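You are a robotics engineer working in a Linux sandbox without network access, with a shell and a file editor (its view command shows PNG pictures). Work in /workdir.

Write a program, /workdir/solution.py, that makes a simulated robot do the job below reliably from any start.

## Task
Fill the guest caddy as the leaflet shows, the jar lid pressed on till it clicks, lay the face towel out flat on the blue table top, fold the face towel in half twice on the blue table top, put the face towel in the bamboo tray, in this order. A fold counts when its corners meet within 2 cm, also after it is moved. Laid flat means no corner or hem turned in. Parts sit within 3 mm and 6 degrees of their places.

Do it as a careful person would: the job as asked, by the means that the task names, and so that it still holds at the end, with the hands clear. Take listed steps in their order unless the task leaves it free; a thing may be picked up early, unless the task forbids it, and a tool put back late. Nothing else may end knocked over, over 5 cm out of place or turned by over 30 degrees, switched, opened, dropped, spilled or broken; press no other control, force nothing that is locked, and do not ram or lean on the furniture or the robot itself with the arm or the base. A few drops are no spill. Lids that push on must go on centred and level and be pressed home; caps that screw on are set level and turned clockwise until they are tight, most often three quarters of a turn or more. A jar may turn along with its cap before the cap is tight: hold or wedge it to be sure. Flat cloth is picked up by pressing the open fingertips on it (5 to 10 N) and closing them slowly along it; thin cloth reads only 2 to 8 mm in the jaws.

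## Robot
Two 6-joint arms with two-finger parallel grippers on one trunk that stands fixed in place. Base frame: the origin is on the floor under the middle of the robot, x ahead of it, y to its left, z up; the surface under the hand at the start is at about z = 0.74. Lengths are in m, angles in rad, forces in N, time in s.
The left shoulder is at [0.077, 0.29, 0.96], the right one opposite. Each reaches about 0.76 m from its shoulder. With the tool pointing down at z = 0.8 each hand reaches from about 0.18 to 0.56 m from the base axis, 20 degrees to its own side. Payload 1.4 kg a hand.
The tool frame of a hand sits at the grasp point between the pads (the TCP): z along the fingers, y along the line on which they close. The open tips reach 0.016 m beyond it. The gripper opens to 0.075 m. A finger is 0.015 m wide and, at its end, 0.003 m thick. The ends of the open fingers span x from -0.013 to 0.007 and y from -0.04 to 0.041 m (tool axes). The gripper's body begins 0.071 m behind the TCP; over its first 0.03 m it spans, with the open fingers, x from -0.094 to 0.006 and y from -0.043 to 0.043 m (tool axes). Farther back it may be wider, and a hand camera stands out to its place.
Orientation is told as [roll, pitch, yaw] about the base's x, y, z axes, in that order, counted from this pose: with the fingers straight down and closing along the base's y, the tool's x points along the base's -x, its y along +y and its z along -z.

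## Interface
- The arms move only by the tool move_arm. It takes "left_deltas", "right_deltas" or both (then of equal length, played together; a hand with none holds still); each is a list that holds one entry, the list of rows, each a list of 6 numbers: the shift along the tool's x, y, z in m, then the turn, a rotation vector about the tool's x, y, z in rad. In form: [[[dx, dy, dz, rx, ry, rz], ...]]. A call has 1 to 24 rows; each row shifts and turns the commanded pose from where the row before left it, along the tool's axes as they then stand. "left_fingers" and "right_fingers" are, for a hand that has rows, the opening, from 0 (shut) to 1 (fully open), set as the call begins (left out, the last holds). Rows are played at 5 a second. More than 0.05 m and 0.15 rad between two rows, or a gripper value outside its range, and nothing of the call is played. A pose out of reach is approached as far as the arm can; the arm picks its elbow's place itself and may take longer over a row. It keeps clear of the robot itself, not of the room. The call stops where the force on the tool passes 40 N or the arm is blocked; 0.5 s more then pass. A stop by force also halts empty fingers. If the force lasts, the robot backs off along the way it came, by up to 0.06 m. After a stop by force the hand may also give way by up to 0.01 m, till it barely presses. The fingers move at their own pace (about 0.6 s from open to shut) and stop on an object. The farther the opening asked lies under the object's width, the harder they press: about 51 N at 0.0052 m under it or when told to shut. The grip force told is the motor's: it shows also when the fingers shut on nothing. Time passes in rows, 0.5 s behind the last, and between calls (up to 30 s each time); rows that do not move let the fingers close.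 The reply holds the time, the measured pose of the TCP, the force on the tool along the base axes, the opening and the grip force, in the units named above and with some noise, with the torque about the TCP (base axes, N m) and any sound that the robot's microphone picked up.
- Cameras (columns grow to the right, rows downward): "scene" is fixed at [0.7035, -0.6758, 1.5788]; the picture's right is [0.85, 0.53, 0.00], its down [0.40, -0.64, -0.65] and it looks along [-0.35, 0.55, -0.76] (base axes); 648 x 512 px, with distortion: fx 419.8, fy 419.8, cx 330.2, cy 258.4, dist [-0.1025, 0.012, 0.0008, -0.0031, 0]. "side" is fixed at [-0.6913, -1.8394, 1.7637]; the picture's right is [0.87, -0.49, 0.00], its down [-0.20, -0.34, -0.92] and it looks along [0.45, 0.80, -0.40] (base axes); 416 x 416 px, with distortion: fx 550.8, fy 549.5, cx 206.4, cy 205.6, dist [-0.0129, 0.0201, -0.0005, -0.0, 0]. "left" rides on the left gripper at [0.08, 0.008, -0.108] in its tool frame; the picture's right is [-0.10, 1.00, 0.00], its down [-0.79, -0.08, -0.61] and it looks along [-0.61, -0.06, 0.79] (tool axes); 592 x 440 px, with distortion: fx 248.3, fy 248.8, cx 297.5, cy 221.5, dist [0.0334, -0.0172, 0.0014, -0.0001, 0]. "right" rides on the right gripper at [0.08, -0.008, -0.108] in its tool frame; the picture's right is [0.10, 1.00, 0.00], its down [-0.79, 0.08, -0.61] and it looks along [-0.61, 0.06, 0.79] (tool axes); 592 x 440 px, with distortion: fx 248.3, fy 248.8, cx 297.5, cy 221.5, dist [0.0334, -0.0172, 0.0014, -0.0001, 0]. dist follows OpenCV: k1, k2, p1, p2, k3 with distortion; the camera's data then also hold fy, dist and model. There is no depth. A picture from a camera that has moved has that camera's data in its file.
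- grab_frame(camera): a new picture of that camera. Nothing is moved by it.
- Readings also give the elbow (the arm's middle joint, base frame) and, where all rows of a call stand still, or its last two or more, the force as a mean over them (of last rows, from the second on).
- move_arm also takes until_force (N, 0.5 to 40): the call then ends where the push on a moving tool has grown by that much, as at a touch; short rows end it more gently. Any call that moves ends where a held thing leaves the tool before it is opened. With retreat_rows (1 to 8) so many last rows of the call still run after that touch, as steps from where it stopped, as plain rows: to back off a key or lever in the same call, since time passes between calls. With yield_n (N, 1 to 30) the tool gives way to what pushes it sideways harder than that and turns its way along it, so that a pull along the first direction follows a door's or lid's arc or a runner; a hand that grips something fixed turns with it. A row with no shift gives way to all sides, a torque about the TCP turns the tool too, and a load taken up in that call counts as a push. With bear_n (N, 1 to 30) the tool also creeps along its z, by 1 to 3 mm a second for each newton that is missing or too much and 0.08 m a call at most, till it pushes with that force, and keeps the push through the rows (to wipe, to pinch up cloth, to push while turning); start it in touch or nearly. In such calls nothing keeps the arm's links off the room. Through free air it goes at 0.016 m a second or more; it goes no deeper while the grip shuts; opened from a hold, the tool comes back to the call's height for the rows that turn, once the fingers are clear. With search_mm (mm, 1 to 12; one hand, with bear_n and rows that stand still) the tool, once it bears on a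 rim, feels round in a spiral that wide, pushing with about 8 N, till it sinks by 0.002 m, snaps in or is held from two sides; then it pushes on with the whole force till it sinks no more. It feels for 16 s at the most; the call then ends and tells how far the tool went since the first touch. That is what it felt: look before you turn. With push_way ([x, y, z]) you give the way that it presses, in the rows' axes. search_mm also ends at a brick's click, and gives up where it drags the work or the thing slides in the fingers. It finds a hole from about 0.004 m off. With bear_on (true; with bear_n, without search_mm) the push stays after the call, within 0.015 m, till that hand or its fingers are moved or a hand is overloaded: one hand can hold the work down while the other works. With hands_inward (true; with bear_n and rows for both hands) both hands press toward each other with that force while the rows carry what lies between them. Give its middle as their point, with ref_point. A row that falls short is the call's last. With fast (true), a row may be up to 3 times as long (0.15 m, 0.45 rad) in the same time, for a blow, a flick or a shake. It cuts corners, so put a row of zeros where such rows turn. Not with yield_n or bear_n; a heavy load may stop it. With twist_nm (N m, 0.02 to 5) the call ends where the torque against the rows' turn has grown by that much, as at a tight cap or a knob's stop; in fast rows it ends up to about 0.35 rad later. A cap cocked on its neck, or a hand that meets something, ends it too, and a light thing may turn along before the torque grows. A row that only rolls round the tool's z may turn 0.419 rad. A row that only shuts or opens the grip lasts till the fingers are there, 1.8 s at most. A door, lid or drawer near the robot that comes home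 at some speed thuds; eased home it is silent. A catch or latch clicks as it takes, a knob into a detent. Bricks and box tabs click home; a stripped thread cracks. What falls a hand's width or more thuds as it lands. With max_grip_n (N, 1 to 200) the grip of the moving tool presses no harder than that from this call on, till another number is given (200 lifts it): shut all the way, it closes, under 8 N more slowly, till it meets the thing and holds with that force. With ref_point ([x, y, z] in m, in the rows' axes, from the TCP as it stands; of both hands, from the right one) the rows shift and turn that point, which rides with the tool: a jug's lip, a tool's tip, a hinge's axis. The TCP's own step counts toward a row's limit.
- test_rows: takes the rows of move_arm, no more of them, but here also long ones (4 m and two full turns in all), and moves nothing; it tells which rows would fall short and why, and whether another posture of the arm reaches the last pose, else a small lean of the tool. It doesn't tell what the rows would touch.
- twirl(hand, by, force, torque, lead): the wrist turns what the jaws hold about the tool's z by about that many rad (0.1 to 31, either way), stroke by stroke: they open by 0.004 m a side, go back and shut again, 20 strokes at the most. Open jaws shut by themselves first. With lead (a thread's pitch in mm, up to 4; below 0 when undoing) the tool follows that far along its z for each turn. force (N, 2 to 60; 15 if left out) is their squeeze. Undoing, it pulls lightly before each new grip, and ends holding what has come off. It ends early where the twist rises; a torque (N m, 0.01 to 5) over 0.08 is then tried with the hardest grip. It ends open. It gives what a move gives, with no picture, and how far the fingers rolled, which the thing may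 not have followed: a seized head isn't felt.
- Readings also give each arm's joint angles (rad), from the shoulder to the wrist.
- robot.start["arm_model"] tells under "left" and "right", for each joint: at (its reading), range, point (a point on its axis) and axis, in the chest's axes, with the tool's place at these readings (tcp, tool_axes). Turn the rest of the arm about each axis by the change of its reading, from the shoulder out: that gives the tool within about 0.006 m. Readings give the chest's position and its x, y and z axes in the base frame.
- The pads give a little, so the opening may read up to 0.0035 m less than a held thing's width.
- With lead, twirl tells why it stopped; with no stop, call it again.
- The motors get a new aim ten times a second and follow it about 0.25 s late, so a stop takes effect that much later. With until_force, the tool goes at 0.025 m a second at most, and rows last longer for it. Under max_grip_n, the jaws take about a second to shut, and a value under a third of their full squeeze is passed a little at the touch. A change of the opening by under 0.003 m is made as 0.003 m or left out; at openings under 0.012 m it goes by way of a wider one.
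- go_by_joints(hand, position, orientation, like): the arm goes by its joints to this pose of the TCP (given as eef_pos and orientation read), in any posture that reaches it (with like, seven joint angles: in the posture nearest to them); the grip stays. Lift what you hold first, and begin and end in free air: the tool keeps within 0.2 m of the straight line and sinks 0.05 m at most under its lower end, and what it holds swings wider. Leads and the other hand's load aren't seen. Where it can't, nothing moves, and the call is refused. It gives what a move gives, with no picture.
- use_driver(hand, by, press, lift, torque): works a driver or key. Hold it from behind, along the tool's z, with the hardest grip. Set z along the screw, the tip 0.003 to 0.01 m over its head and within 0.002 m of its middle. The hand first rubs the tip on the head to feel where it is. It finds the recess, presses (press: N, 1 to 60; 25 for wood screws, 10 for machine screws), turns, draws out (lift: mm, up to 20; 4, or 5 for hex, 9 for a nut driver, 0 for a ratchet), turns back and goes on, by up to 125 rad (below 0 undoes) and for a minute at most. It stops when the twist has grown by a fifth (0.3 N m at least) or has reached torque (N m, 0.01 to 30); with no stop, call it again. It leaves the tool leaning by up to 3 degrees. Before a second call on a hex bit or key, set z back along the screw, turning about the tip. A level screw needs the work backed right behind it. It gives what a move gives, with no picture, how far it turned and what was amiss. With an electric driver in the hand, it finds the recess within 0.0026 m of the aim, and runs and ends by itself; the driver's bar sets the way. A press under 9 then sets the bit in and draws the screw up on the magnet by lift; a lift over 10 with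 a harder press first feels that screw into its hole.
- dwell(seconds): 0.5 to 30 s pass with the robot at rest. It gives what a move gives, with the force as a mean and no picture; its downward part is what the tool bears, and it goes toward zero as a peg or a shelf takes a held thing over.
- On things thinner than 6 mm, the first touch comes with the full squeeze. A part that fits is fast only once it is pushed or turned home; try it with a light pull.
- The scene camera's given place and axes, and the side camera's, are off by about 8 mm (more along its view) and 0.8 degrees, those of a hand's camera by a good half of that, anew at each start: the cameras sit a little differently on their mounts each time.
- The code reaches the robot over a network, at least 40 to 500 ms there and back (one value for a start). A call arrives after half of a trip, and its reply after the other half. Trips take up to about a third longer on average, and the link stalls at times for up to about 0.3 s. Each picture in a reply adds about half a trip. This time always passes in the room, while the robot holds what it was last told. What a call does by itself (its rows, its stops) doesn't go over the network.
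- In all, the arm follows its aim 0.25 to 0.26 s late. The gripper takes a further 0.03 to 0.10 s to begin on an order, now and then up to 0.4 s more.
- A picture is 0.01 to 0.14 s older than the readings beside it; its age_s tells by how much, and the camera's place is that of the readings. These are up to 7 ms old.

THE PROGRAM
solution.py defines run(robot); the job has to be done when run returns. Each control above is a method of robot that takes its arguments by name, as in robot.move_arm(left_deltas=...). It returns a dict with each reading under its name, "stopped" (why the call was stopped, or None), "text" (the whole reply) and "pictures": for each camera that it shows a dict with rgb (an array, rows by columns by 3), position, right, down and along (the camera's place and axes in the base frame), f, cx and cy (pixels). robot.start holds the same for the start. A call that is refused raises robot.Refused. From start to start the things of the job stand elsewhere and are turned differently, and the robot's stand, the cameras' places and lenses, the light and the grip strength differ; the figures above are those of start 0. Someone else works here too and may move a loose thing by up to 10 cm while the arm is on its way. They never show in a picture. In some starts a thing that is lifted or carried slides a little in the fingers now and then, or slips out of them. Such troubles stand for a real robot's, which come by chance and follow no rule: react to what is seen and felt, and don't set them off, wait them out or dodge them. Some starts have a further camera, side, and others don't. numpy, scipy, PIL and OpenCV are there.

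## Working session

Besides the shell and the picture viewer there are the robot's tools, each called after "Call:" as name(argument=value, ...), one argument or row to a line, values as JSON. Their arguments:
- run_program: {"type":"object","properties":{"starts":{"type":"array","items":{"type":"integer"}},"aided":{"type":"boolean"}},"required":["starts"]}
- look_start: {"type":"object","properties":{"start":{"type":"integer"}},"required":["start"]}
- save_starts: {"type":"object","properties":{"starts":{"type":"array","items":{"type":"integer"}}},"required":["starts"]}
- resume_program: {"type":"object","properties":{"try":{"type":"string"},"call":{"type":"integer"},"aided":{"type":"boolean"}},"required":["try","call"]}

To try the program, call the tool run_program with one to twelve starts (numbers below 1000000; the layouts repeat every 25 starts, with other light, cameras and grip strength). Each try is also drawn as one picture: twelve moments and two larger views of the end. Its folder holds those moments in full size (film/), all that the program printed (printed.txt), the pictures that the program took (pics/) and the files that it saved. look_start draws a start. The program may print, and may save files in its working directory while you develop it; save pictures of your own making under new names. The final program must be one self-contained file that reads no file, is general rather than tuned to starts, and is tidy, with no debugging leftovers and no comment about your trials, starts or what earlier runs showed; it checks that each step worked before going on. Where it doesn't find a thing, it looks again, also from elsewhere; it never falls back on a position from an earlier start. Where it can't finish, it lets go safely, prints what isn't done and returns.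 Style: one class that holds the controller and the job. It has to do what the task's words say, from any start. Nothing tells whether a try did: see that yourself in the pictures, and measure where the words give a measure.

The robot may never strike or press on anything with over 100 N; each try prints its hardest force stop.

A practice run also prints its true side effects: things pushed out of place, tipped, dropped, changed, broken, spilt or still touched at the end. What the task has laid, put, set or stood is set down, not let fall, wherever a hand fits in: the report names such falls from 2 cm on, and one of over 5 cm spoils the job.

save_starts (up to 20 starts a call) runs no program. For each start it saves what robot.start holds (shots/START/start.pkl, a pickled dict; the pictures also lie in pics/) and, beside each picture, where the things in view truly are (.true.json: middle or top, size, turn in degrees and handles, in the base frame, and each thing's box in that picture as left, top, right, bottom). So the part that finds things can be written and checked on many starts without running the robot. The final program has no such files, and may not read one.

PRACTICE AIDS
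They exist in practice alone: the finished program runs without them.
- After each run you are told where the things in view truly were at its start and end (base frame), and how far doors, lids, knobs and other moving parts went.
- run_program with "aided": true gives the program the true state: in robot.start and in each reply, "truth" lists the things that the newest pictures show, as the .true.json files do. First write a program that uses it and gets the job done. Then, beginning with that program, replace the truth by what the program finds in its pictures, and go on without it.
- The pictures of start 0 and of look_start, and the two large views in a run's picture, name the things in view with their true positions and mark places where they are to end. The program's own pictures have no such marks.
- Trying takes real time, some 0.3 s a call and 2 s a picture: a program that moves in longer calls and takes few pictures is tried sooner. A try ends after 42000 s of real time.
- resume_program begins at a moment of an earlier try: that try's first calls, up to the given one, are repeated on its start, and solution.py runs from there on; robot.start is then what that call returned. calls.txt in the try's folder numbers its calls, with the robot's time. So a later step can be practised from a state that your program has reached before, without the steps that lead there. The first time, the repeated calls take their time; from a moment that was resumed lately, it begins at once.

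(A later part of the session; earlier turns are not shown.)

```bash
cd /workdir && cat src/35_cloth.py && cat src/90_job.py
```

```text
# ---------------------------------------------------------------------------- cloth

TOWEL = 0.295           # length of a hem
CLOTH = TABLE + 0.004   # level of a single layer
LAYER = 0.006           # how much each layer adds where the cloth lies loosely
PINCH = 0.042           # opening of the fingers as they come down on cloth
INSET = 0.017           # how far inside a corner they come down
DEEP = 0.075            # the same where both are to stand on the top layer, and take that alone
BITE = 0.017            # how much cloth the inner finger draws in as they shut across an edge
DRAG = 0.06             # how far the towel is dragged as it is laid, which unrolls its far hem
EDGE = 0.012
SQUEEZED = {1: 0.0018, 2: 0.0031, 4: 0.0073}   # least opening of jaws that hold so many layers
# Turns of a hand from the way that leads into a corner, each with its cost.  The fingers shut
# square to a hem, since on the slant the weave gives; best across the hem that is lifted.
TWISTS = {-0.8: 0.0, 2.35: 0.1, 0.8: 1.2, -2.35: 1.3}
# How far inside the middle of a side a hand may take it, and how far turned; the best first.
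SIDE_HOLDS = sorted(product((0.025, 0.035, 0.045), np.linspace(-0.6, 0.6, 9)),
                    key=lambda hold: hold[0] + 0.05 * abs(hold[1]))
# How the towel lies when flat, folded once, folded twice and stored: its sides, by how much they may
# be too short and too long, how far its outline may stray from them, how far its layers may end
# apart at the corners where they are free, and the level of its edges.
Lie = namedtuple("Lie", "sides short long stray free level")
FLAT = Lie((TOWEL, TOWEL), 0.015, 0.03, 0.0095, {}, CLOTH)
HALF = Lie((TOWEL, 0.147), 0.013, 0.018, 0.014, {2: 0.016, 3: 0.016}, CLOTH + 0.003)
QUARTER = Lie((0.15, 0.15), 0.02, 0.025, 0.016, {2: 0.019}, CLOTH + 0.008)
STORED = Lie((0.15, 0.15), 0.025, 0.03, 0.018, {1: 0.019}, CLOTH + 0.012)
PLAN = np.moveaxis(np.mgrid[0.08:0.9:0.001, -0.7:0.5:0.001], 0, -1)


def plan_map(views, images, z):
    """The views' images laid on the level z and blended, and where any view shows that level."""
    coarse = np.dstack([PLAN[2::5, 2::5], np.full_like(PLAN[2::5, 2::5, 0], z)])
    total, weight = np.zeros((2,) + PLAN.shape[:2], np.float32)
    for view, image in zip(views, images):
        pixels, far = (cv2.resize(values.astype(np.float32), PLAN.shape[1::-1])
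                       for values in (project(view, coarse), norm(coarse - view.place)))
        shown = 1 - cv2.dilate(view.own, np.ones((7, 7), np.uint8)).astype(np.float32)
        shown[:2] = shown[-2:] = shown[:, :2] = shown[:, -2:] = 0.0
        trust = sample(shown, pixels) / far ** 8
        total += trust * sample(image.astype(np.float32), pixels)
        weight += trust
    return total / np.maximum(weight, 1e-6), weight > 0


def straight_edge(before, after):
    """The ends of the longest straight line at which one map gives way to the other along x."""
    change = cv2.blur(np.roll(before, 5, 0) * np.roll(after, -5, 0), (3, 5))[:, ::4]
    points = PLAN[:, ::4][(change > 0.4) & (change == maximum_filter1d(change, 15, 0))]
    best = points[:0]
    for yaw in np.arange(-0.6, 0.6, 0.01):
        across = points @ yawed(yaw)[:2, 0]
        counts, limits = np.histogram(across, np.arange(-0.3, 1.2, 0.004))
        mine = points[np.abs(across - limits[np.argmax(counts[1:] + counts[:-1]) + 1]) < 0.005]
        best = max(best, mine, key=len)
    if len(best) < 25:
        return None
    middle, way = line_through(best[np.argsort(best[:, 1])])
    return middle + np.percentile((best - middle) @ way, [2, 98])[:, None] * way


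def cloth_outline(views, z=CLOTH):
    """The towel's outline on the table, anticlockwise and a point a millimetre, or None.

    It holds what all views agree on, which leaves out cloth that only stands in the line of
    sight.  seen tells for each point whether the views show what lies beyond it.
    """
    share, known = np.ones(PLAN.shape[:2], np.float32), np.zeros(PLAN.shape[:2], bool)
    for view in views:
        near = cv2.dilate(colour_mask(view, ["towel"]), np.ones((5, 5), np.uint8)) > 0.5
        yellow, shown = plan_map([view], [np.clip(-view.blue - view.red, 0, 1) * near], z)
        share, known = np.where(shown, np.minimum(share, yellow), share), known | shown
    mask = cv2.GaussianBlur(share * known, (0, 0), 1.0) > 0.5
    mask = cv2.morphologyEx(mask.astype(np.uint8), cv2.MORPH_OPEN, np.ones((3, 3), np.uint8))
    contours = cv2.findContours(mask, cv2.RETR_EXTERNAL, cv2.CHAIN_APPROX_NONE)[0]
    contour = max(contours, key=cv2.contourArea, default=None)
    if contour is None or cv2.contourArea(contour) < 1500:
        return None
    points = PLAN[0, 0] + 0.001 * gaussian_filter1d(contour[:, 0, ::-1].astype(float), 1.5, axis=0,
                                                    mode="wrap")
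    area = cv2.contourArea(points.astype(np.float32), oriented=True)
    points = resampled(points if area > 0 else points[::-1], 0.001)[0]
    known = cv2.erode(known.astype(np.uint8), np.ones((9, 9), np.uint8))
    i, j = np.round((points - PLAN[0, 0]) / 0.001).astype(int).T
    return Record(points=points, seen=known[i, j] > 0, area=abs(area), middle=points.mean(0))


def line_through(points):
    """A point on the line that fits the points best, and its way from the first to the last."""
    middle = points.mean(0)
    way = np.linalg.svd(points - middle, full_matrices=False)[2][0]
    return middle, way * np.sign(way @ (points[-1] - points[0]))


def crossing(line, other):
    (p, way), (q, other_way) = line, other
    normal = turned_left(other_way)
    return p + way * ((q - p) @ normal) / (way @ normal)


def bends(cloth, arm=18):
    """How far the outline turns to the left at each point, judged over arm millimetres."""
    ahead = np.roll(cloth.points, -arm, 0) - cloth.points
    behind = cloth.points - np.roll(cloth.points, arm, 0)
    return np.arctan2((turned_left(behind) * ahead).sum(1), (behind * ahead).sum(1))


def cloth_corners(cloth):
    """The outline's sharp corners in their order, each with the way that leads into the cloth
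    and a doubt that it is a true corner which lies flat and alone."""
    turn, wide, corners = bends(cloth), bends(cloth, 45), []
    for i in np.flatnonzero((turn > 0.7) & (turn == maximum_filter1d(turn, 31, mode="wrap"))):
        around = np.arange(i - 30, i + 31) % len(turn)
        if cloth.seen[around[18:-18]].all():
            points = cloth.points[around]
            inward = unit(unit(points[0] - points[30]) + unit(points[-1] - points[30]))
            doubt = 2 * max(0.0, 1.2 - turn[i], turn[i] - 2.0) + 2 * max(0.0, 1.3 - wide[i])
            corners.append(Record(index=i, xy=points[30], inward=inward, doubt=doubt, turn=turn[i]))
    return corners


def hems(cloth):
    """Pairs of corners that may be the ends of a hem, in the outline's order, each with a doubt."""
    corners, turn, found = cloth_corners(cloth), bends(cloth), []
    for a, b in permutations(corners, 2):
        between = np.arange(a.index, a.index + (b.index - a.index) % len(turn)) % len(turn)
        extra = 0.001 * len(between) - TOWEL
        if abs(extra) < 0.07:
            doubt = (0.8 * (a.doubt + b.doubt) + max(40 * extra, -20 * extra - 0.2, 0.0)
                     + 1.5 * max(0.0, turn[between[20:-20]].max() - 0.3))
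            found.append(Record(ends=(a, b), middle=(a.xy + b.xy) / 2, doubt=doubt))
    return found


def near_corner(view, corner):
    """A sharp corner of a single layer, as a near view shows it."""
    cloth = cloth_outline([view])
    if cloth is not None:
        misfit, xy = min(((norm(c.xy - corner.xy) + 0.015 * (c.doubt + norm(c.inward - corner.inward)),
                           tuple(c.xy)) for c in cloth_corners(cloth)), default=(np.inf, None))
        if misfit < 0.055:
            return np.array(xy)
        if norm(cloth.points - corner.xy).min() < 0.012:
            return corner.xy
    raise Trouble("the towel is not where it was seen")


def square_corner(view, corner, z=CLOTH):
    """Where the outermost edges of all layers would meet at a corner, as a near view shows it."""
    cloth, xy = cloth_outline([view], z), corner.xy
    sides = unit(corner.inward + np.outer([1.0, -1.0], turned_left(corner.inward)))
    for window in (0.08, 0.06, 0.05):
        local = np.empty((0, 2)) if cloth is None else (cloth.points[cloth.seen] - xy) @ sides.T
        local = local[(np.abs(local) < window).all(1)]
        if len(local) < 50:
            raise Trouble("the towel is not where it was seen")
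        xy = xy + np.percentile(local, 8, axis=0) @ sides
    return xy


def top_corner(view, corner, z):
    """The corner of the top layer, near that of all layers.  Its edges are the innermost lines at
    which the cloth gets suddenly darker."""
    shade = np.log(view.rgb[..., :2] + 4).mean(-1) + np.minimum(-view.blue - view.red, 0.5)
    sides = unit(corner.inward + np.outer([1.0, -1.0], turned_left(corner.inward)))
    across, along = np.arange(-0.015, 0.045, 0.0005), np.arange(0.008, 0.032, 0.001)
    slants, local = np.linspace(-0.45, 0.45, 11), np.array([0.012, 0.012])
    for i in (1, 0, 1):
        steps = []
        for slant in slants:
            grid = (corner.xy + (across[:, None] + slant * (along - 0.02))[..., None] * sides[i]
                    + (local[1 - i] + along)[:, None] * sides[1 - i])
            strip = sample(shade, project(view, np.insert(grid, 2, z, -1)))
            steps.append(np.percentile(gaussian_filter1d(strip, 2.0, 0, 1), 30, 1))
        step = np.max(steps, 0)
        sharp = step - np.minimum(np.roll(step, 8), np.roll(step, -8)).clip(0.0) > EDGE
        k = max(np.flatnonzero(sharp & (step == maximum_filter1d(step, 9))), default=30)
        local[i] = across[k] - 0.014 * slants[np.argmax(steps, 0)[k]] * (across[k] > 0.008)
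    return corner.xy + local @ sides


def quadrangle(cloth):
    """The four straight sides that fit the outline: their corners in order, and for each corner
    how far the cloth stays away from it; misfit is how far the outline strays from the sides."""
    points = cloth.points
    corners = cv2.boxPoints(cv2.minAreaRect((points * 1000).astype(np.float32))) / 1000.0
    corners = corners[np.argsort([heading(corner - cloth.middle) for corner in corners])]
    for _ in range(3):
        ways = np.roll(corners, -1, 0) - corners
        along = ((points[:, None] - corners) * ways).sum(-1) / norm(ways) ** 2
        off = np.abs(((points[:, None] - corners) * turned_left(unit(ways))).sum(-1))
        sides = []
        for i in range(4):
            mine = (off.argmin(1) == i) & (np.abs(along[:, i] - 0.5) < 0.42) & cloth.seen
            if mine.sum() < 30:
                return None
            sides.append(line_through(points[mine]))
        corners = np.array([crossing(sides[i - 1], sides[i]) for i in range(4)])
    corners = np.roll(corners, -np.argmin(corners @ [1.0, -1.0]), 0)
    return Record(corners=corners, sides=norm(np.roll(corners, -1, 0) - corners),
                  missing=norm(points[:, None] - corners).min(0),
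                  misfit=off.min(1)[cloth.seen].max())


def corners_of(points):
    """The corners of a rectangle, each with the way that halves its angle."""
    inward = unit(unit(np.roll(points, 1, 0) - points) + unit(np.roll(points, -1, 0) - points))
    return [Record(xy=xy, inward=way, turn=np.pi / 2) for xy, way in zip(points, inward)]


def leftwards(corners):
    """The way from the right side of a towel to its left."""
    return unit(corners[0] - corners[1] + corners[3] - corners[2])


def raggedness(cloth, corners, i):
    """How far the layers seem to end apart at a corner, by what is missing of that corner and by
    the steps in its outline."""
    sides = unit(corners[[i - 1, (i + 1) % 4]] - corners[i])
    local = (cloth.points - corners[i]) @ np.linalg.inv(sides)
    local = local[(np.abs(local) < 0.045).all(1)]
    hull = cv2.convexHull(local.astype(np.float32))
    step = max(cv2.pointPolygonTest(hull, point, True) for point in local.tolist())
    return (local - local.min(0)).sum(1).min() + 2 * step


def neat_corners(cloth, lie, slack=0.0):
    """The corners, from near left by way of near right, of a towel that lies neatly so; else None."""
    shape = quadrangle(cloth)
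    if (shape is None or cloth.seen.mean() < 0.9 or shape.misfit > lie.stray + slack
            or shape.missing.max() > 1.2 * lie.stray + slack):
        return None
    extra = shape.sides - np.tile(lie.sides, 2)
    if (extra.min() < -lie.short - slack or extra.max() > lie.long + slack
            or any(raggedness(cloth, shape.corners, i) > most + slack for i, most in lie.free.items())):
        return None
    return shape.corners


def swung(first, last, shares):
    """The two ends of a hem on their way from one place to another, at shares of that way."""
    (a, b), (c, d), shares = np.array(first)[:, :2], np.array(last)[:, :2], np.array(shares)
    angles = heading(b - a) + shares * wrap(heading(d - c) - heading(b - a))
    lengths = norm(b - a) + shares * (norm(d - c) - norm(b - a))
    half = (lengths / 2 * np.array([np.cos(angles), np.sin(angles)])).T
    middles = (a + b + np.outer(shares, c + d - a - b)) / 2
    return middles - half, middles + half

    # ------------------------------------------------------------------------ the job

    def look_around(self):
        with suppress(Trouble):
            self.find([*LANDMARK, *SEATS], HANDS)
        if any(name not in self.things for name in LANDMARK):
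            raise Trouble("cannot find the caddy and the tray")
        self.park("right")

    def do_job(self):
        steps = [("find the things", self.look_around)]
        steps += [(f"put the {name} in its place", partial(self.seat_part, name)) for name in SEATS]
        steps += [("fold the towel and put it in the tray", self.do_towel)]
        try:
            while steps:
                steps[0][1]()
                del steps[0]
        except (Trouble, self.robot.Refused) as trouble:
            print(f"Giving up: {trouble}.  Not done:", "; ".join(words for words, _ in steps))
        else:
            print("The job is done.")
        with suppress(Trouble, self.robot.Refused):
            if self.held:
                self.free_hand()
            self.park(*HANDS)


def run(robot):
    GuestCaddyJob(robot).do_job()
```

```bash
cd /workdir && sed -n 268,326p src/70_towel.py; echo ------; cat dev/x25.py; echo ------; cat dev/xw.py; echo -----; cat dev/e1.py; echo ----; cat dev/qc.py
```

```text
        for plan in sorted((dict(zip(options, choice)) for choice in product(*options.values())),
                           key=plan_cost):
            takes, puts = ([getattr(plan[hand], end) for hand in HANDS] for end in ("take", "put"))
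            lines = swung([spot.tip for spot in takes], [spot.tip for spot in puts], shares)
            if all(self.apart({hand: tip_at(at(line[i], CLOTH), tool_axes(
                    *take.attitude + share * (put.attitude - take.attitude)))
                    for hand, line, take, put in zip(HANDS, lines, takes, puts)}, PINCH) > 0.02
                   for i, share in enumerate(shares)):
                return plan
        return None

    def plan_lay(self, hem, square):
        """How the hands take a hem and lay it along the near side of the square; or None.  With
        its ends the other way round, the towel is turned over."""
        plans = []
        for over in (0, 1):
            options = {hand: [] for hand in HANDS}
            for hand, end, goal in zip(HANDS, np.roll(hem.ends, over), corners_of(square)):
                for twist, cost in TWISTS.items():
                    take = self.take_spot(hand, end, twist + over * np.pi / 2)
                    put = take and self.put_spot(hand, goal, twist)
                    if put:
                        cost *= max(1.0, end.turn / 1.6)
                        options[hand].append(Record(take=take, put=put,
                                                    cost=cost + take.cost + put.cost + 0.3 * over))
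            plans.append(self.pair(options))
        return min(filter(None, plans), key=plan_cost, default=None)

    def best_lay(self, found, square):
        """The plan for the hem that is the surest and the easiest to take; or None."""
        best = (4.0, None)
        for hem in found[:6]:
            plan = hem.doubt < best[0] - 0.2 and self.plan_lay(hem, square)
            if plan and hem.doubt + 0.4 * plan_cost(plan) < best[0]:
                best = hem.doubt + 0.4 * plan_cost(plan), plan
        return best[1]

    def lay(self, plan, square):
        """Lifts the towel by a hem till it hangs, and draws it out on the table towards the robot."""
        takes, puts = ({hand: getattr(plan[hand], end) for hand in HANDS} for end in ("take", "put"))
        ahead = unit(square[3] - square[0])
        lengths = {hand: (square[3] - puts[hand].tip[:2]) @ ahead for hand in HANDS}

        def over(hand, far, height):
            return at(puts[hand].tip[:2] + far * ahead, TABLE + height)

        beyond = next((far for far in np.arange(DRAG + 0.025, 0.02, -0.01) if all(
            norm((over(hand, lengths[hand] + far, 0.0) - self.arms[hand].points[0])[:2]) < 0.695
            for hand in HANDS)), 0.02)
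        self.pinch(takes)
        lines = swung([self.tip(hand) for hand in HANDS], [over(hand, 0.12, 0.0) for hand in HANDS],
                      (0.0, 0.3, 0.65, 1.0))
        tops = {hand: np.array([(self.bearing(hand, over(hand, 0.3, 0.0)) + 2 * put.attitude[0]) / 3,
                                0.0, 0.0]) for hand, put in puts.items()}
        self.carry({hand: [*map(at, line, TABLE + np.array([0.06, 0.11, 0.15, 0.19])),
                           over(hand, 0.2, 0.33), over(hand, lengths[hand] + beyond, 0.31)]
                    for hand, line in zip(HANDS, lines)}, tops, 0.025, rest=6)
        self.carry({hand: [over(hand, *station) for station in (
            (length + beyond, length + 0.025), (length + beyond - 0.005, length + 0.01),
------
# whole jobs and towel cycles with randomised slants and scoops
T_END = 1350
RNG = [None]
def pick(*v): return v[RNG[0].integers(len(v))]
_see2 = GuestCaddyJob.see_towel
def see_towel(J, *a):
    if _T[0] > T_END + 130 * (STEP[0] in ('f1', 'f2', 'tray')): raise SystemError('limit')
    return _see2(J, *a)
GuestCaddyJob.see_towel = see_towel
def new_slant():
    global SLANT
    SLANT, OFF_MIDDLE['right'] = pick((0.055, 0.002), (0.11, 0.002), (0.055, 0.002), (0.11, 0.002), (0.0, 0.0105)); log('VARIANT slant', SLANT, OFF_MIDDLE['right'])
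_f1, _lf, _scoop, _pit = GuestCaddyJob.fold_once, GuestCaddyJob.lift_folded, GuestCaddyJob.scoop, GuestCaddyJob.put_in_tray
def fold_once(J, *a):
    r = _f1(J, *a); new_slant(); return r
def lift_folded(J, *a):
    k = pick((0.052, 0.45, 0.026), (0.054, 0.43, 0.034)); log('VARIANT lift', k)
    return _lf(J, *a, *k)
def scoop(J, spot, inward, *a):
    r = _scoop(J, spot, inward, *a); log('BITE', im([r @ inward, r @ turned_left(inward)]), 'pitch', spot.attitude[1], 'corner', im(spot.corners[0].xy)); return r
def put_in_tray(J, *a):
    r = _pit(J, *a)
    with suppress(Trouble):
        J.travel({'right': J.aloft('right', [at(r[1] + [0.02, 0.02], CLOTH + 0.07)], [np.array([J.bearing('right', r[1]), 0.0, 0.0])])[0]}, OPENING); J.look('right'); log('TRAYVIEW'); rel(J, 'view.end')
    return r
GuestCaddyJob.fold_once, GuestCaddyJob.lift_folded, GuestCaddyJob.scoop, GuestCaddyJob.put_in_tray = fold_once, lift_folded, scoop, put_in_tray
def main(robot):
    n = start_number(robot); LIMIT[0] = 100; RNG[0] = np.random.default_rng(n); new_slant()
    if n % 25 in (1, 6, 15):
        J = towel_job(robot)
    else:
        J = GuestCaddyJob(robot); J.look_around()
        for name in SEATS: J.seat_part(name)
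        log('PARTS', [n + in_seat(J, n)[1:] for n in SEATS])
    while True:
        J.do_towel(); rel(J, 'END')
        if _T[0] > T_END - 250: break
        with suppress(Trouble):
            cloth = J.see_towel(J.things['tray'].p[:2] + ring(0.1, 0.1, 0.0, 0.0, 4)[:, :2], STORED.level)
            J.shake_out(cloth, J.towel_place(), cloth.middle + [0.1, 0.1], DEEP)
    J.park(*HANDS)
run = tapped(main)
------

import os, re, functools, zlib
def im(v): return (np.asarray(v) * 1000).round().astype(int).tolist()
def jaws(J): return mm([J.reading[h + '_opening'] for h in HANDS])
def tw(J):
    J.robot.grab_frame(camera='scene'); t = J.robot.thing('face towel')
    return None if t is None else np.array(t['own_corners'])
def rel(J, tag):
    c = tw(J)
    if c is None: return log(tag, 'no truth')
    d = norm(c[:, None, :2] - c[:, :2])
    log(tag, im(c), 'open', J.robot.thing('face towel')['lies_open'], 'near', im(np.sort(d, 1)[:, 1]), 'wide', im(d.max()), jaws(J), [im(J.tip(h)) for h in HANDS if J.tip(h)[2] < .795])
    return c
STEP = ['', 0]
def stage(name, tag):
    f = getattr(GuestCaddyJob, name)
    def g(J, *a, **k):
        STEP[:] = tag, 0
        if tag == 'lay': log('LAY', {h: (im(o.take.tip[:2]), o.take.attitude.round(2).tolist(), o.put.attitude[:2].round(2).tolist()) for h, o in a[0].items()})
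        else: log('STEP', tag, a[2:] if tag == 'tug' else '')
        try: return f(J, *a, **k)
        except Trouble as e: log('TROUBLE', tag, e); raise
        finally: rel(J, tag + '.end')
    setattr(GuestCaddyJob, name, g)
for n, t in dict(lay='lay', tug='tug', fold_once='f1', fold_again='f2', put_in_tray='tray', put_cloth_down='down').items(): stage(n, t)
def after(name, tags):
    f = getattr(GuestCaddyJob, name)
    def g(J, *a, **k):
        r = f(J, *a, **k); STEP[1] += 1
        if STEP[0] in tags and inspect.stack()[1].function != 'let_slip': rel(J, '%s.%s%d' % (STEP[0], name[0], STEP[1]))
        return r
    setattr(GuestCaddyJob, name, g)
after('pinch', ('lay', 'f1', 'tug')); after('scoop', ('f2', 'even', 'tray')); after('carry', ('f2', 'even', 'tray'))
def _seen(J, cl, *a):
    q = quadrangle(cl); rel(J, 'look')
    return f"neat {[n for n, lie in enumerate((FLAT, HALF, QUARTER, STORED)) if neat_corners(cl, lie) is not None]} seen {cl.seen.mean():.2f} area {cl.area:.4f} " + (f"{im(q.corners)} sides {im(q.sides)} missing {im(q.missing)} misfit {im(q.misfit)} rag {[im(raggedness(cl, q.corners, i)) for i in (1, 2, 3)] if q.missing.max() < .03 else ''}" if q else '') + f" hems {[round(float(h.doubt), 1) for h in sorted(hems(cl), key=lambda h: h.doubt)[:3]]}"
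spy('see_towel', _seen)
def _logged(f):
    def g(v, c, *a, **k):
        r = f(v, c, *a, **k); log('near', v.hand, im(r), im(r - c.xy)); return r
    return g
near_corner = _logged(near_corner); square_corner = _logged(square_corner)
LIMIT = [14]
_see = GuestCaddyJob.see_towel
def see_towel(J, *a):
    LIMIT[0] -= 1
    if LIMIT[0] < 0: raise SystemError('limit')
    return _see(J, *a)
GuestCaddyJob.see_towel = see_towel
def start_number(robot):
    m = re.search(r'start(\d+)', os.getcwd()); log('cwd', os.getcwd())
    return int(m.group(1)) if m else zlib.crc32(repr(robot.start['left_joint angles']).encode() + repr(robot.start['right_eef_pos']).encode())
def vary(name, **k):
    log('VARIANT', name, k); setattr(GuestCaddyJob, name, functools.partialmethod(getattr(GuestCaddyJob, name), **k))
def towel_job(robot):
    J = GuestCaddyJob(robot)
    J.find(['caddy', 'tray'], HANDS)
    for n in SEATS:
        t = true_of(J, n)
        if t: J.things[n] = Record(p=t[0], axes=yawed(t[1]))
    return J
-----
from qc import *
import lib
S=[]
for name,v,c,kind,quad in samples():
    i=1 if kind=='tray' else 2; k=corners_of(quad)[i]; dz=.004*(kind=='tray')
    try: k.xy=square_corner(v,k,TABLE+.014+dz)
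    except Trouble: continue
    if norm(c[:,:2]-k.xy).min()>.016 or norm(c[:,:2]-k.xy).max()>.06: continue
    sides = unit(k.inward + np.outer([1.0, -1.0], turned_left(k.inward))); L=(c[:,:2]-k.xy)@sides.T*1e3; L-=L.min(0); hi=np.argsort(c[:,2])[-2:]
    t=L[hi[1]] if c[hi[1],2]-c[hi[0],2]>.004 or L[hi[1]].sum()>L[hi[0]].sum() else L[hi[0]]
    row=[]
    for th in (.008,.011,.014,.018,.024):
        top_corner.__globals__['EDGE']=th; row.append((top_corner(v,k,TABLE+.021+dz)-k.xy)@sides.T*1e3)
    S.append((name,kind,t,np.array(row)))
print((np.array([np.abs(r-t).max(1) for _,_,t,r in S])>7).sum(0),len(S))
for n,k,t,r in S:
    if np.abs(r-t).max()>7: print(n,k,t.round(),' '.join('%3d,%3d |'%tuple(x) for x in r))
----
from lib import *
def samples(*runs):
    for f in sorted(glob.glob('/workdir/dev/qc_*.pkl')):
        if runs and f[-7:-4] not in runs: continue
        for name,w,c,kind,quad in pickle.load(open(f,'rb')):
            v=Record(**w,masks={}); v.rgb=v.rgb.astype(np.float32); balance(v,v.table); yield name,v,c,kind,quad
```

```bash
cd /workdir && cat dev/spy.py; cat dev/build.sh; cat dev/e3.py; cat dev/seq.sh; ls dev | tr '\n' ' '
```

```text
TRUE_NAME = dict(dish='soap dish', soap='guest soap', jar='balm jar', lid='jar lid', bottle='lotion bottle', mug='tooth mug', caddy='guest caddy', tray='bamboo tray')
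def mm(v): return np.round(np.asarray(v) * 1000, 1).tolist()
def true_of(J, name):
    t = next((t for t in J.robot.truth or [] if t['name'] == TRUE_NAME[name] and 'centre' in t), None)
    return t and (np.array([*t['centre'][:2], t['foot_top_z'][0]]), np.radians(t['yaw'] + 90), t['tilt'])
def versus(J, name):
    t, th = true_of(J, name), J.things.get(name)
    if not t or not th: return f'{name} none'
    per = SHAPES[name].period
    return f"{name} {mm(th.p - t[0])}" + (' %.1fdeg' % np.degrees(wrap(heading(th.axes[:, 0]) - t[1], min(per, np.pi))) if per else '')
def in_seat(J, name):
    t, c = true_of(J, name), true_of(J, 'caddy')
    if not t or not c: return 'no truth'
    return f"T {mm((t[0] - c[0]) @ yawed(c[1]) - [0, SEATS[name][0], SEATS[name][1]])} yaw {np.degrees(wrap(t[1] - c[1], np.pi)):.0f} tilt {t[2]}"
def spy(name, say):
    if not hasattr(GuestCaddyJob, name): return
    f = getattr(GuestCaddyJob, name)
    def g(self, *a, **k):
        try: r = f(self, *a, **k)
        except Trouble as e:
            if not getattr(e, 'told', 0): log('TROUBLE in', name, e); e.told = 1
            raise
        try: s = say(self, r, *a, **k)
        except Exception as e: s = 'spy error %r' % e
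        if s is not None: log(name, s)
        return r
    setattr(GuestCaddyJob, name, g)
def short(r): return r and {k: np.round(v, 3).tolist() for k, v in vars(r).items() if isinstance(v, (float, int, np.floating))}
FIT = [None]
_fc = fit_closely
def fit_closely(*a, **k):
    FIT[:] = _fc(*a, **k), FIT[0]; return FIT[0]
SETTLE = [0, 0]
_settle = GuestCaddyJob.settle
def settle(J, h, pose, *a, **k):
    SETTLE[:] = _T[1], mm(J.pose(h)[0] - pose[0]); return _settle(J, h, pose, *a, **k)
GuestCaddyJob.settle = settle
def fitted(): return f'share {FIT[0].share:.2f} n {FIT[0].count}'
spy('find', lambda J, r, names, *a, **k: [versus(J, n) for n in J.things] + [J.table_front])
spy('see_part', lambda J, r, views, n, *a: f'{n} ' + ('%.2f z%.3f' % (J.things[n].score, J.things[n].p[2]) + ' LYING' * int(lies(n, J.things[n])) if r else 'NOT FOUND'))
spy('fit_part', lambda J, r, v, n, *a: f'{versus(J, n)} {fitted()} tilt {np.degrees(tilt_of(J.things[n].axes)):.0f} {v.landmarks}')
spy('plan_hold', lambda J, r, n, *a, **k: f'{n} {r and (HOLDS[n].grips + HOLDS[n].righting).index(r.grip)} {short(r)}' if inspect.stack()[2].function == 'approach' else None)
spy('see_held', lambda J, r, v, n: f'{n} ' + ' '.join(f"{'*' * int(norm(v.tcp + v.tool @ J.held[n].p - f.p) < 1e-6)}{f.share:.2f}/{f.count} {np.round(np.r_[f.twist[:3] @ v.tool, f.twist[3:] @ v.tool][[1, 3, 5]] * 1000).astype(int).tolist()}" for f in FIT[1::-1]) + f' {v.landmarks} E {mm((v.tcp + v.tool @ J.held[n].p - J.seat(n).p) @ J.seat(n).axes)} {in_seat(J, n)}')
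spy('settle', lambda J, r, h, pose, *a, **k: f'tries {_T[1] - SETTLE[0]} err {mm(J.pose(h)[0] - pose[0])} from {SETTLE[1]} ' + ''.join(in_seat(J, n) for n in J.held) if len(J.seated) < 6 and 'dish' in J.things else None)
spy('grip', lambda J, r, o, *a, **k: [(J.reading[h + '_opening'], J.reading[h + '_finger_force']) for h in o] if len(J.seated) < 6 else None)
spy('go', lambda J, r, h, *p, **k: f"press {k['press']} err {mm(J.pose(h)[0] - p[-1][0])} F {J.force(h)} " + ''.join(in_seat(J, n) for n in J.held) if k.get('press') else None)
spy('goes_home', lambda J, r, n, *a: f'{n} {r}')
spy('set_down', lambda J, r, n, *a: f'{versus(J, n)}')
spy('make_room', lambda J, r, n, *a: f'{n} {r}')
spy('move', lambda J, r, paths, *a, **k: ('carry ' + str([np.round(p * 1000).astype(int).tolist() for p, _ in paths['left']])) if J.held and inspect.stack()[2].function == 'travel' and len(paths['left']) > 1 else None)
for _n in ('travel', 'pick', 'approach', 'stand_up', 'insert', 'free_hand'): spy(_n, lambda J, r, *a, **k: None)
spy('check_seated', lambda J, r, n: f'DONE {n} {in_seat(J, n)} est {mm((J.things[n].p - J.seat(n).p) @ J.seat(n).axes)} {versus(J, "caddy")}')
_free = GuestCaddyJob.free_hand
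def free_hand(J):
    if J.held or getattr(J, 'last_free', None) == len(J.seated):
        J.robot.grab_frame(camera='scene'); log('SCENE', [(t['name'].split()[-1], mm(t['centre']), t['tilt']) for t in J.robot.truth or [] if t['name'] in TRUE_NAME.values() and 'centre' in t])
    J.last_free = len(J.seated)
    return _free(J)
GuestCaddyJob.free_hand = free_hand
STATES = {}
_look = GuestCaddyJob.look
def look(self, hand):
    STATES[_T[1] + 1] = pickle.dumps({k: v for k, v in vars(self).items() if k not in ('robot', 'arms') and k != 'reading'} | {'reading': {k: v for k, v in self.reading.items() if k not in ('pictures', 'text')}})
    pickle.dump(STATES, open('states.pkl', 'wb'))
    return _look(self, hand)
GuestCaddyJob.look = look
#!/bin/bash
# usage: build.sh [experiment files...]; with none: the clean solution
cd /workdir
if [ $# -eq 0 ]; then cat src/*.py > solution.py; else cat src/*.py dev/harness.py "$@" > solution.py; fi
python -m py_compile solution.py && wc -l solution.py
# every 4-layer scoop: what was asked, the jaws, and which corners rose
import re,glob,ast,sys,numpy as np,pickle
N=np.linalg.norm
for d in sorted(sum((glob.glob('/workdir/runs/%s_start*'%r) for r in sys.argv[1:]),[])):
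    s=d.split('/')[-1].replace('_start','_'); row=None; var=''; c=None; w=0; D=None
    for l in open(d+'/log.txt'):
        m=re.match(r'\[(\d+) \d+\] (\S+) (\[\[.*?\]\]) open (\S+) .*wide (\d+) \[(.*?)\] (.*)',l)
        if re.search('STEP (tray|even)',l): row=[s,l.split()[0][1:],l.split()[3],'w0 %3d'%w]; a=int(l[1:].split()[0]); c0=c
        if 'VARIANT' in l and row: row.append(re.sub(r"['{}]|opening|shares|roll|depth",'',l.split('VARIANT')[1].strip()))
        if m: c=np.array(ast.literal_eval(m[3]),float); w=int(m[5])
        if m and row:
            k=np.argsort(c0[:,2])
            if m[2].endswith('.s1'): row.append('s1 w%d z%s'%(w,(c[k,2]-743).astype(int).tolist()))
            if m[2].endswith('.c2'): row.append('c2 w%d j%s up%d'%(w,m[6].split(',')[1],(c[:,2]>850).sum()))
            if m[2].endswith('.c4'): row.append('c4 w%d'%w)
            if m[2].endswith('.end'):
                D=D or pickle.load(open(d+'/log.pkl','rb')); js=[round(r['right_opening']*1e3,1) for n,kw,r in D['calls'][a:int(m[1])] if kw.get('max_grip_n')]
                print(*row,'END w%d'%w,'jaws',js[-1:]); row=None
#!/bin/bash
# seq.sh RUN: one line per start with the steps and how open the towel lay after each
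for d in /workdir/runs/${1}_start*; do echo -n "${d##*start}: "; grep -E '^\[[0-9]+ [0-9]+\] ([a-z0-9]+\.end|END|TROUBLE [a-z0-9]+ )' $d/log.txt | grep -v 'TROUBLE in' | sed -E 's/^\[([0-9]+) [0-9]+\] (f2|tray)\.end .*wide ([0-9]+).*/\2@\1(w\3)/; s/^\[([0-9]+) [0-9]+\] f1\.end .*near \[([0-9, ]+)\].*/f1@\1(\2)/; s/^\[([0-9]+) [0-9]+\] ([a-z0-9]+)\.end .*open ([0-9.]+) .*/\2@\1(\3)/; s/^\[[0-9 ]+\] TROUBLE.*/!/; s/^\[[0-9 ]+\] END.*wide ([0-9]+).*/END(w\1)/; s/, /,/g' | tr '\n' ' '; echo; done
base.py build.sh cam.py colstat.py drops.py e1.py e2.py e3.py e3x.py ed.py errm.py f1p.py f2.py firsts.py fits.pkl folds.py harness.py hp.py lays.py ld.py lg.sh lib.py lk.py looks_052.pkl looks_053.pkl looks_054.pkl looks_055.pkl mk_held.py mk_looks.py mk_tab.py montage.py pics.py qc.py qc_052.pkl qc_053.pkl qc_055.pkl qc_056.pkl rs.py see.sh seq.sh sights.py sim.py smoke.py snaps.sh spy.py src_050 src_054 src_055 src_056 src_old_api stack.py t_a.py t_arms.py t_ch.py t_cl.py t_cl2.py t_cor.py t_dry.py t_err.py t_f1.py t_f1s.py t_f2.py t_f3.py t_fall.py t_filt.py t_fing.py t_flat.py t_flat2.py t_flip.py t_fric.py t_full.py t_h3.py t_half.py t_half2.py t_half3.py t_hang.py t_heap.py t_held.py t_held2.py t_held3.py t_held4.py t_hv.py t_js.py t_kp.py t_lab.py t_lag.py t_lag2.py t_lag3.py t_lay.py t_lay2.py t_lays.py t_leaf.py t_looks.py t_low.py t_miss.py t_near.py t_ov.py t_own.py t_pe.py t_pin.py t_pj.py t_plan.py t_plan2.py t_plan3.py t_press.py t_put.py t_qc.py t_raw.py t_res.py t_ridge.py t_right.py t_room.py t_sc.py t_scoop.py t_seat.py t_self.py t_self2.py t_self3.py t_sh2.py t_sh3.py t_shape.py t_side.py t_slip.py t_stack.py t_steps.py t_tm.py t_top.py t_tp.py t_tr.py t_tr2.py t_trial.py t_trial2.py t_ts.py t_tw.py t_two.py t_why.py tt.py v0.py x1.py x10.py x11.py x12.py x13.py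 x14.py x2.py x20.py x21.py x22.py x23.py x24.py x25.py x3.py x4.py x5.py x6.py x7.py x8.py x9.py xc.py xr.py xt.py xw.py 
```

```bash
cd /workdir/dev && cat harness.py | head -80; cat ed.py; python e1.py 2>&1 | tail -30
```

```text
# ============================================================================ DEV HARNESS
import pickle, time, traceback, inspect
np.set_printoptions(precision=3, suppress=True, linewidth=200)
_LOG = open('log.txt', 'w')
_T = [0.0, 0]; EXTRA = {}
def log(*a):
    print('[%d %.0f]' % (_T[1], _T[0]), *a, file=_LOG, flush=True)
class Tap:
    def __init__(s, robot):
        s.r = robot; s.start = robot.start; s.Refused = robot.Refused; s.calls = []; s.truth = robot.start.get('truth')
    def __getattr__(s, name):
        f = getattr(s.r, name)
        def call(**kw):
            t0 = time.process_time()
            r = f(**kw)
            _T[1] += 1; _T[0] = r.get('time_s', _T[0])
            if r.get('truth'): s.truth = r['truth']
            rr = dict(r)
            if r.get('pictures'):
                rr['pictures'] = {c: {**p, 'rgb': cv2.imencode('.png', np.ascontiguousarray(p['rgb']))[1]} for c, p in r['pictures'].items()}
            s.calls.append((name, kw, rr))
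            if r.get('stopped'): log('STOP', r['stopped'])
            for line in r['text'].split('\n'):
                if 'heard' in line or 'first touch' in line or 'out of reach' in line: log('TEXT', line[:300])
            return r
        return call
    def thing(s, name):
        return next((t for t in s.truth or [] if t['name'] == name), None)
def tapped(main):
    def run(robot):
        tap = Tap(robot)
        try:
            main(tap)
        except Exception:
            log(traceback.format_exc()); print(traceback.format_exc()[-90:])
        pickle.dump(dict(start=robot.start, calls=tap.calls, **EXTRA), open('log.pkl', 'wb'))
    return run
def edit(p,*pairs):
    p='/workdir/'+p; s=open(p).read()
    for pr in pairs:
        if len(pr)==2:
            assert s.count(pr[0])>=1,(p,pr[0]); s=s.replace(*pr)
        else:
            a=s.index(pr[0]); b=s.index(pr[1],a+1) if pr[1] else len(s); s=s[:a]+pr[2]+s[b:]
    open(p,'w').write(s)
[15 13 12 11 11] 65
3_132:289 table [28.  0.]   2, 18 |   2, 18 |   2, 18 |   2, 18 |   2, 18 |
3_132:305 table [29.  0.]   2, 20 |   2, 20 |   2, 20 |   2, 20 |   2, 20 |
3_132:321 table [27.  0.]   3, 16 |   3, 16 |   3, 16 |   3, 16 |   3, 16 |
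3_142:485 table [31. 18.]  39, 14 |  39, 14 |  39, 14 |  39, 14 |   2, -1 |
3_142:503 table [35. 11.]  39,  2 |  39,  2 |  39,  2 |  39,  2 |  39,  2 |
5_276:204 table [ 0. 22.]  15, 23 |   2, 24 |   2, 24 |   2, 24 |   2, 24 |
5_281:269 table [22.  5.]  14,  6 |  14,  6 |  14,  6 |  14,  6 |  14,  6 |
5_281:287 table [25.  8.]  14,  6 |  14,  6 |  14,  6 |  14,  6 |  14,  6 |
6_182:770 table [ 3. 24.]  14, 25 |   3, 25 |   3, 25 |   3, 25 |   3, 25 |
6_186:304 table [6. 6.]  14,  2 |  14,  2 |  14,  2 |   8,  1 |   8,  1 |
6_290:568 table [10. 27.]  45,  0 |  45,  0 |  45,  0 |  45,  0 |  45,  0 |
6_290:584 table [10. 32.]  38, -3 |  38, -3 |  38, -3 |  38, -3 |   7, 38 |
6_306:516 tray [20.  4.]  10,  3 |  10,  3 |  10,  3 |  10,  3 |  10,  3 |
6_326:137 table [ 0. 25.]  22, 24 |  22, 24 |   2, 26 |   2, 26 |   2, 26 |
6_331:285 table [16. 17.]  47, 29 |  47,  0 |  47,  0 |  47,  0 |  47,  0 |
6_331:302 tray [10. 16.]  12, 19 |  12, 19 |  12, 19 |  12, 19 |   1, -1 |
```

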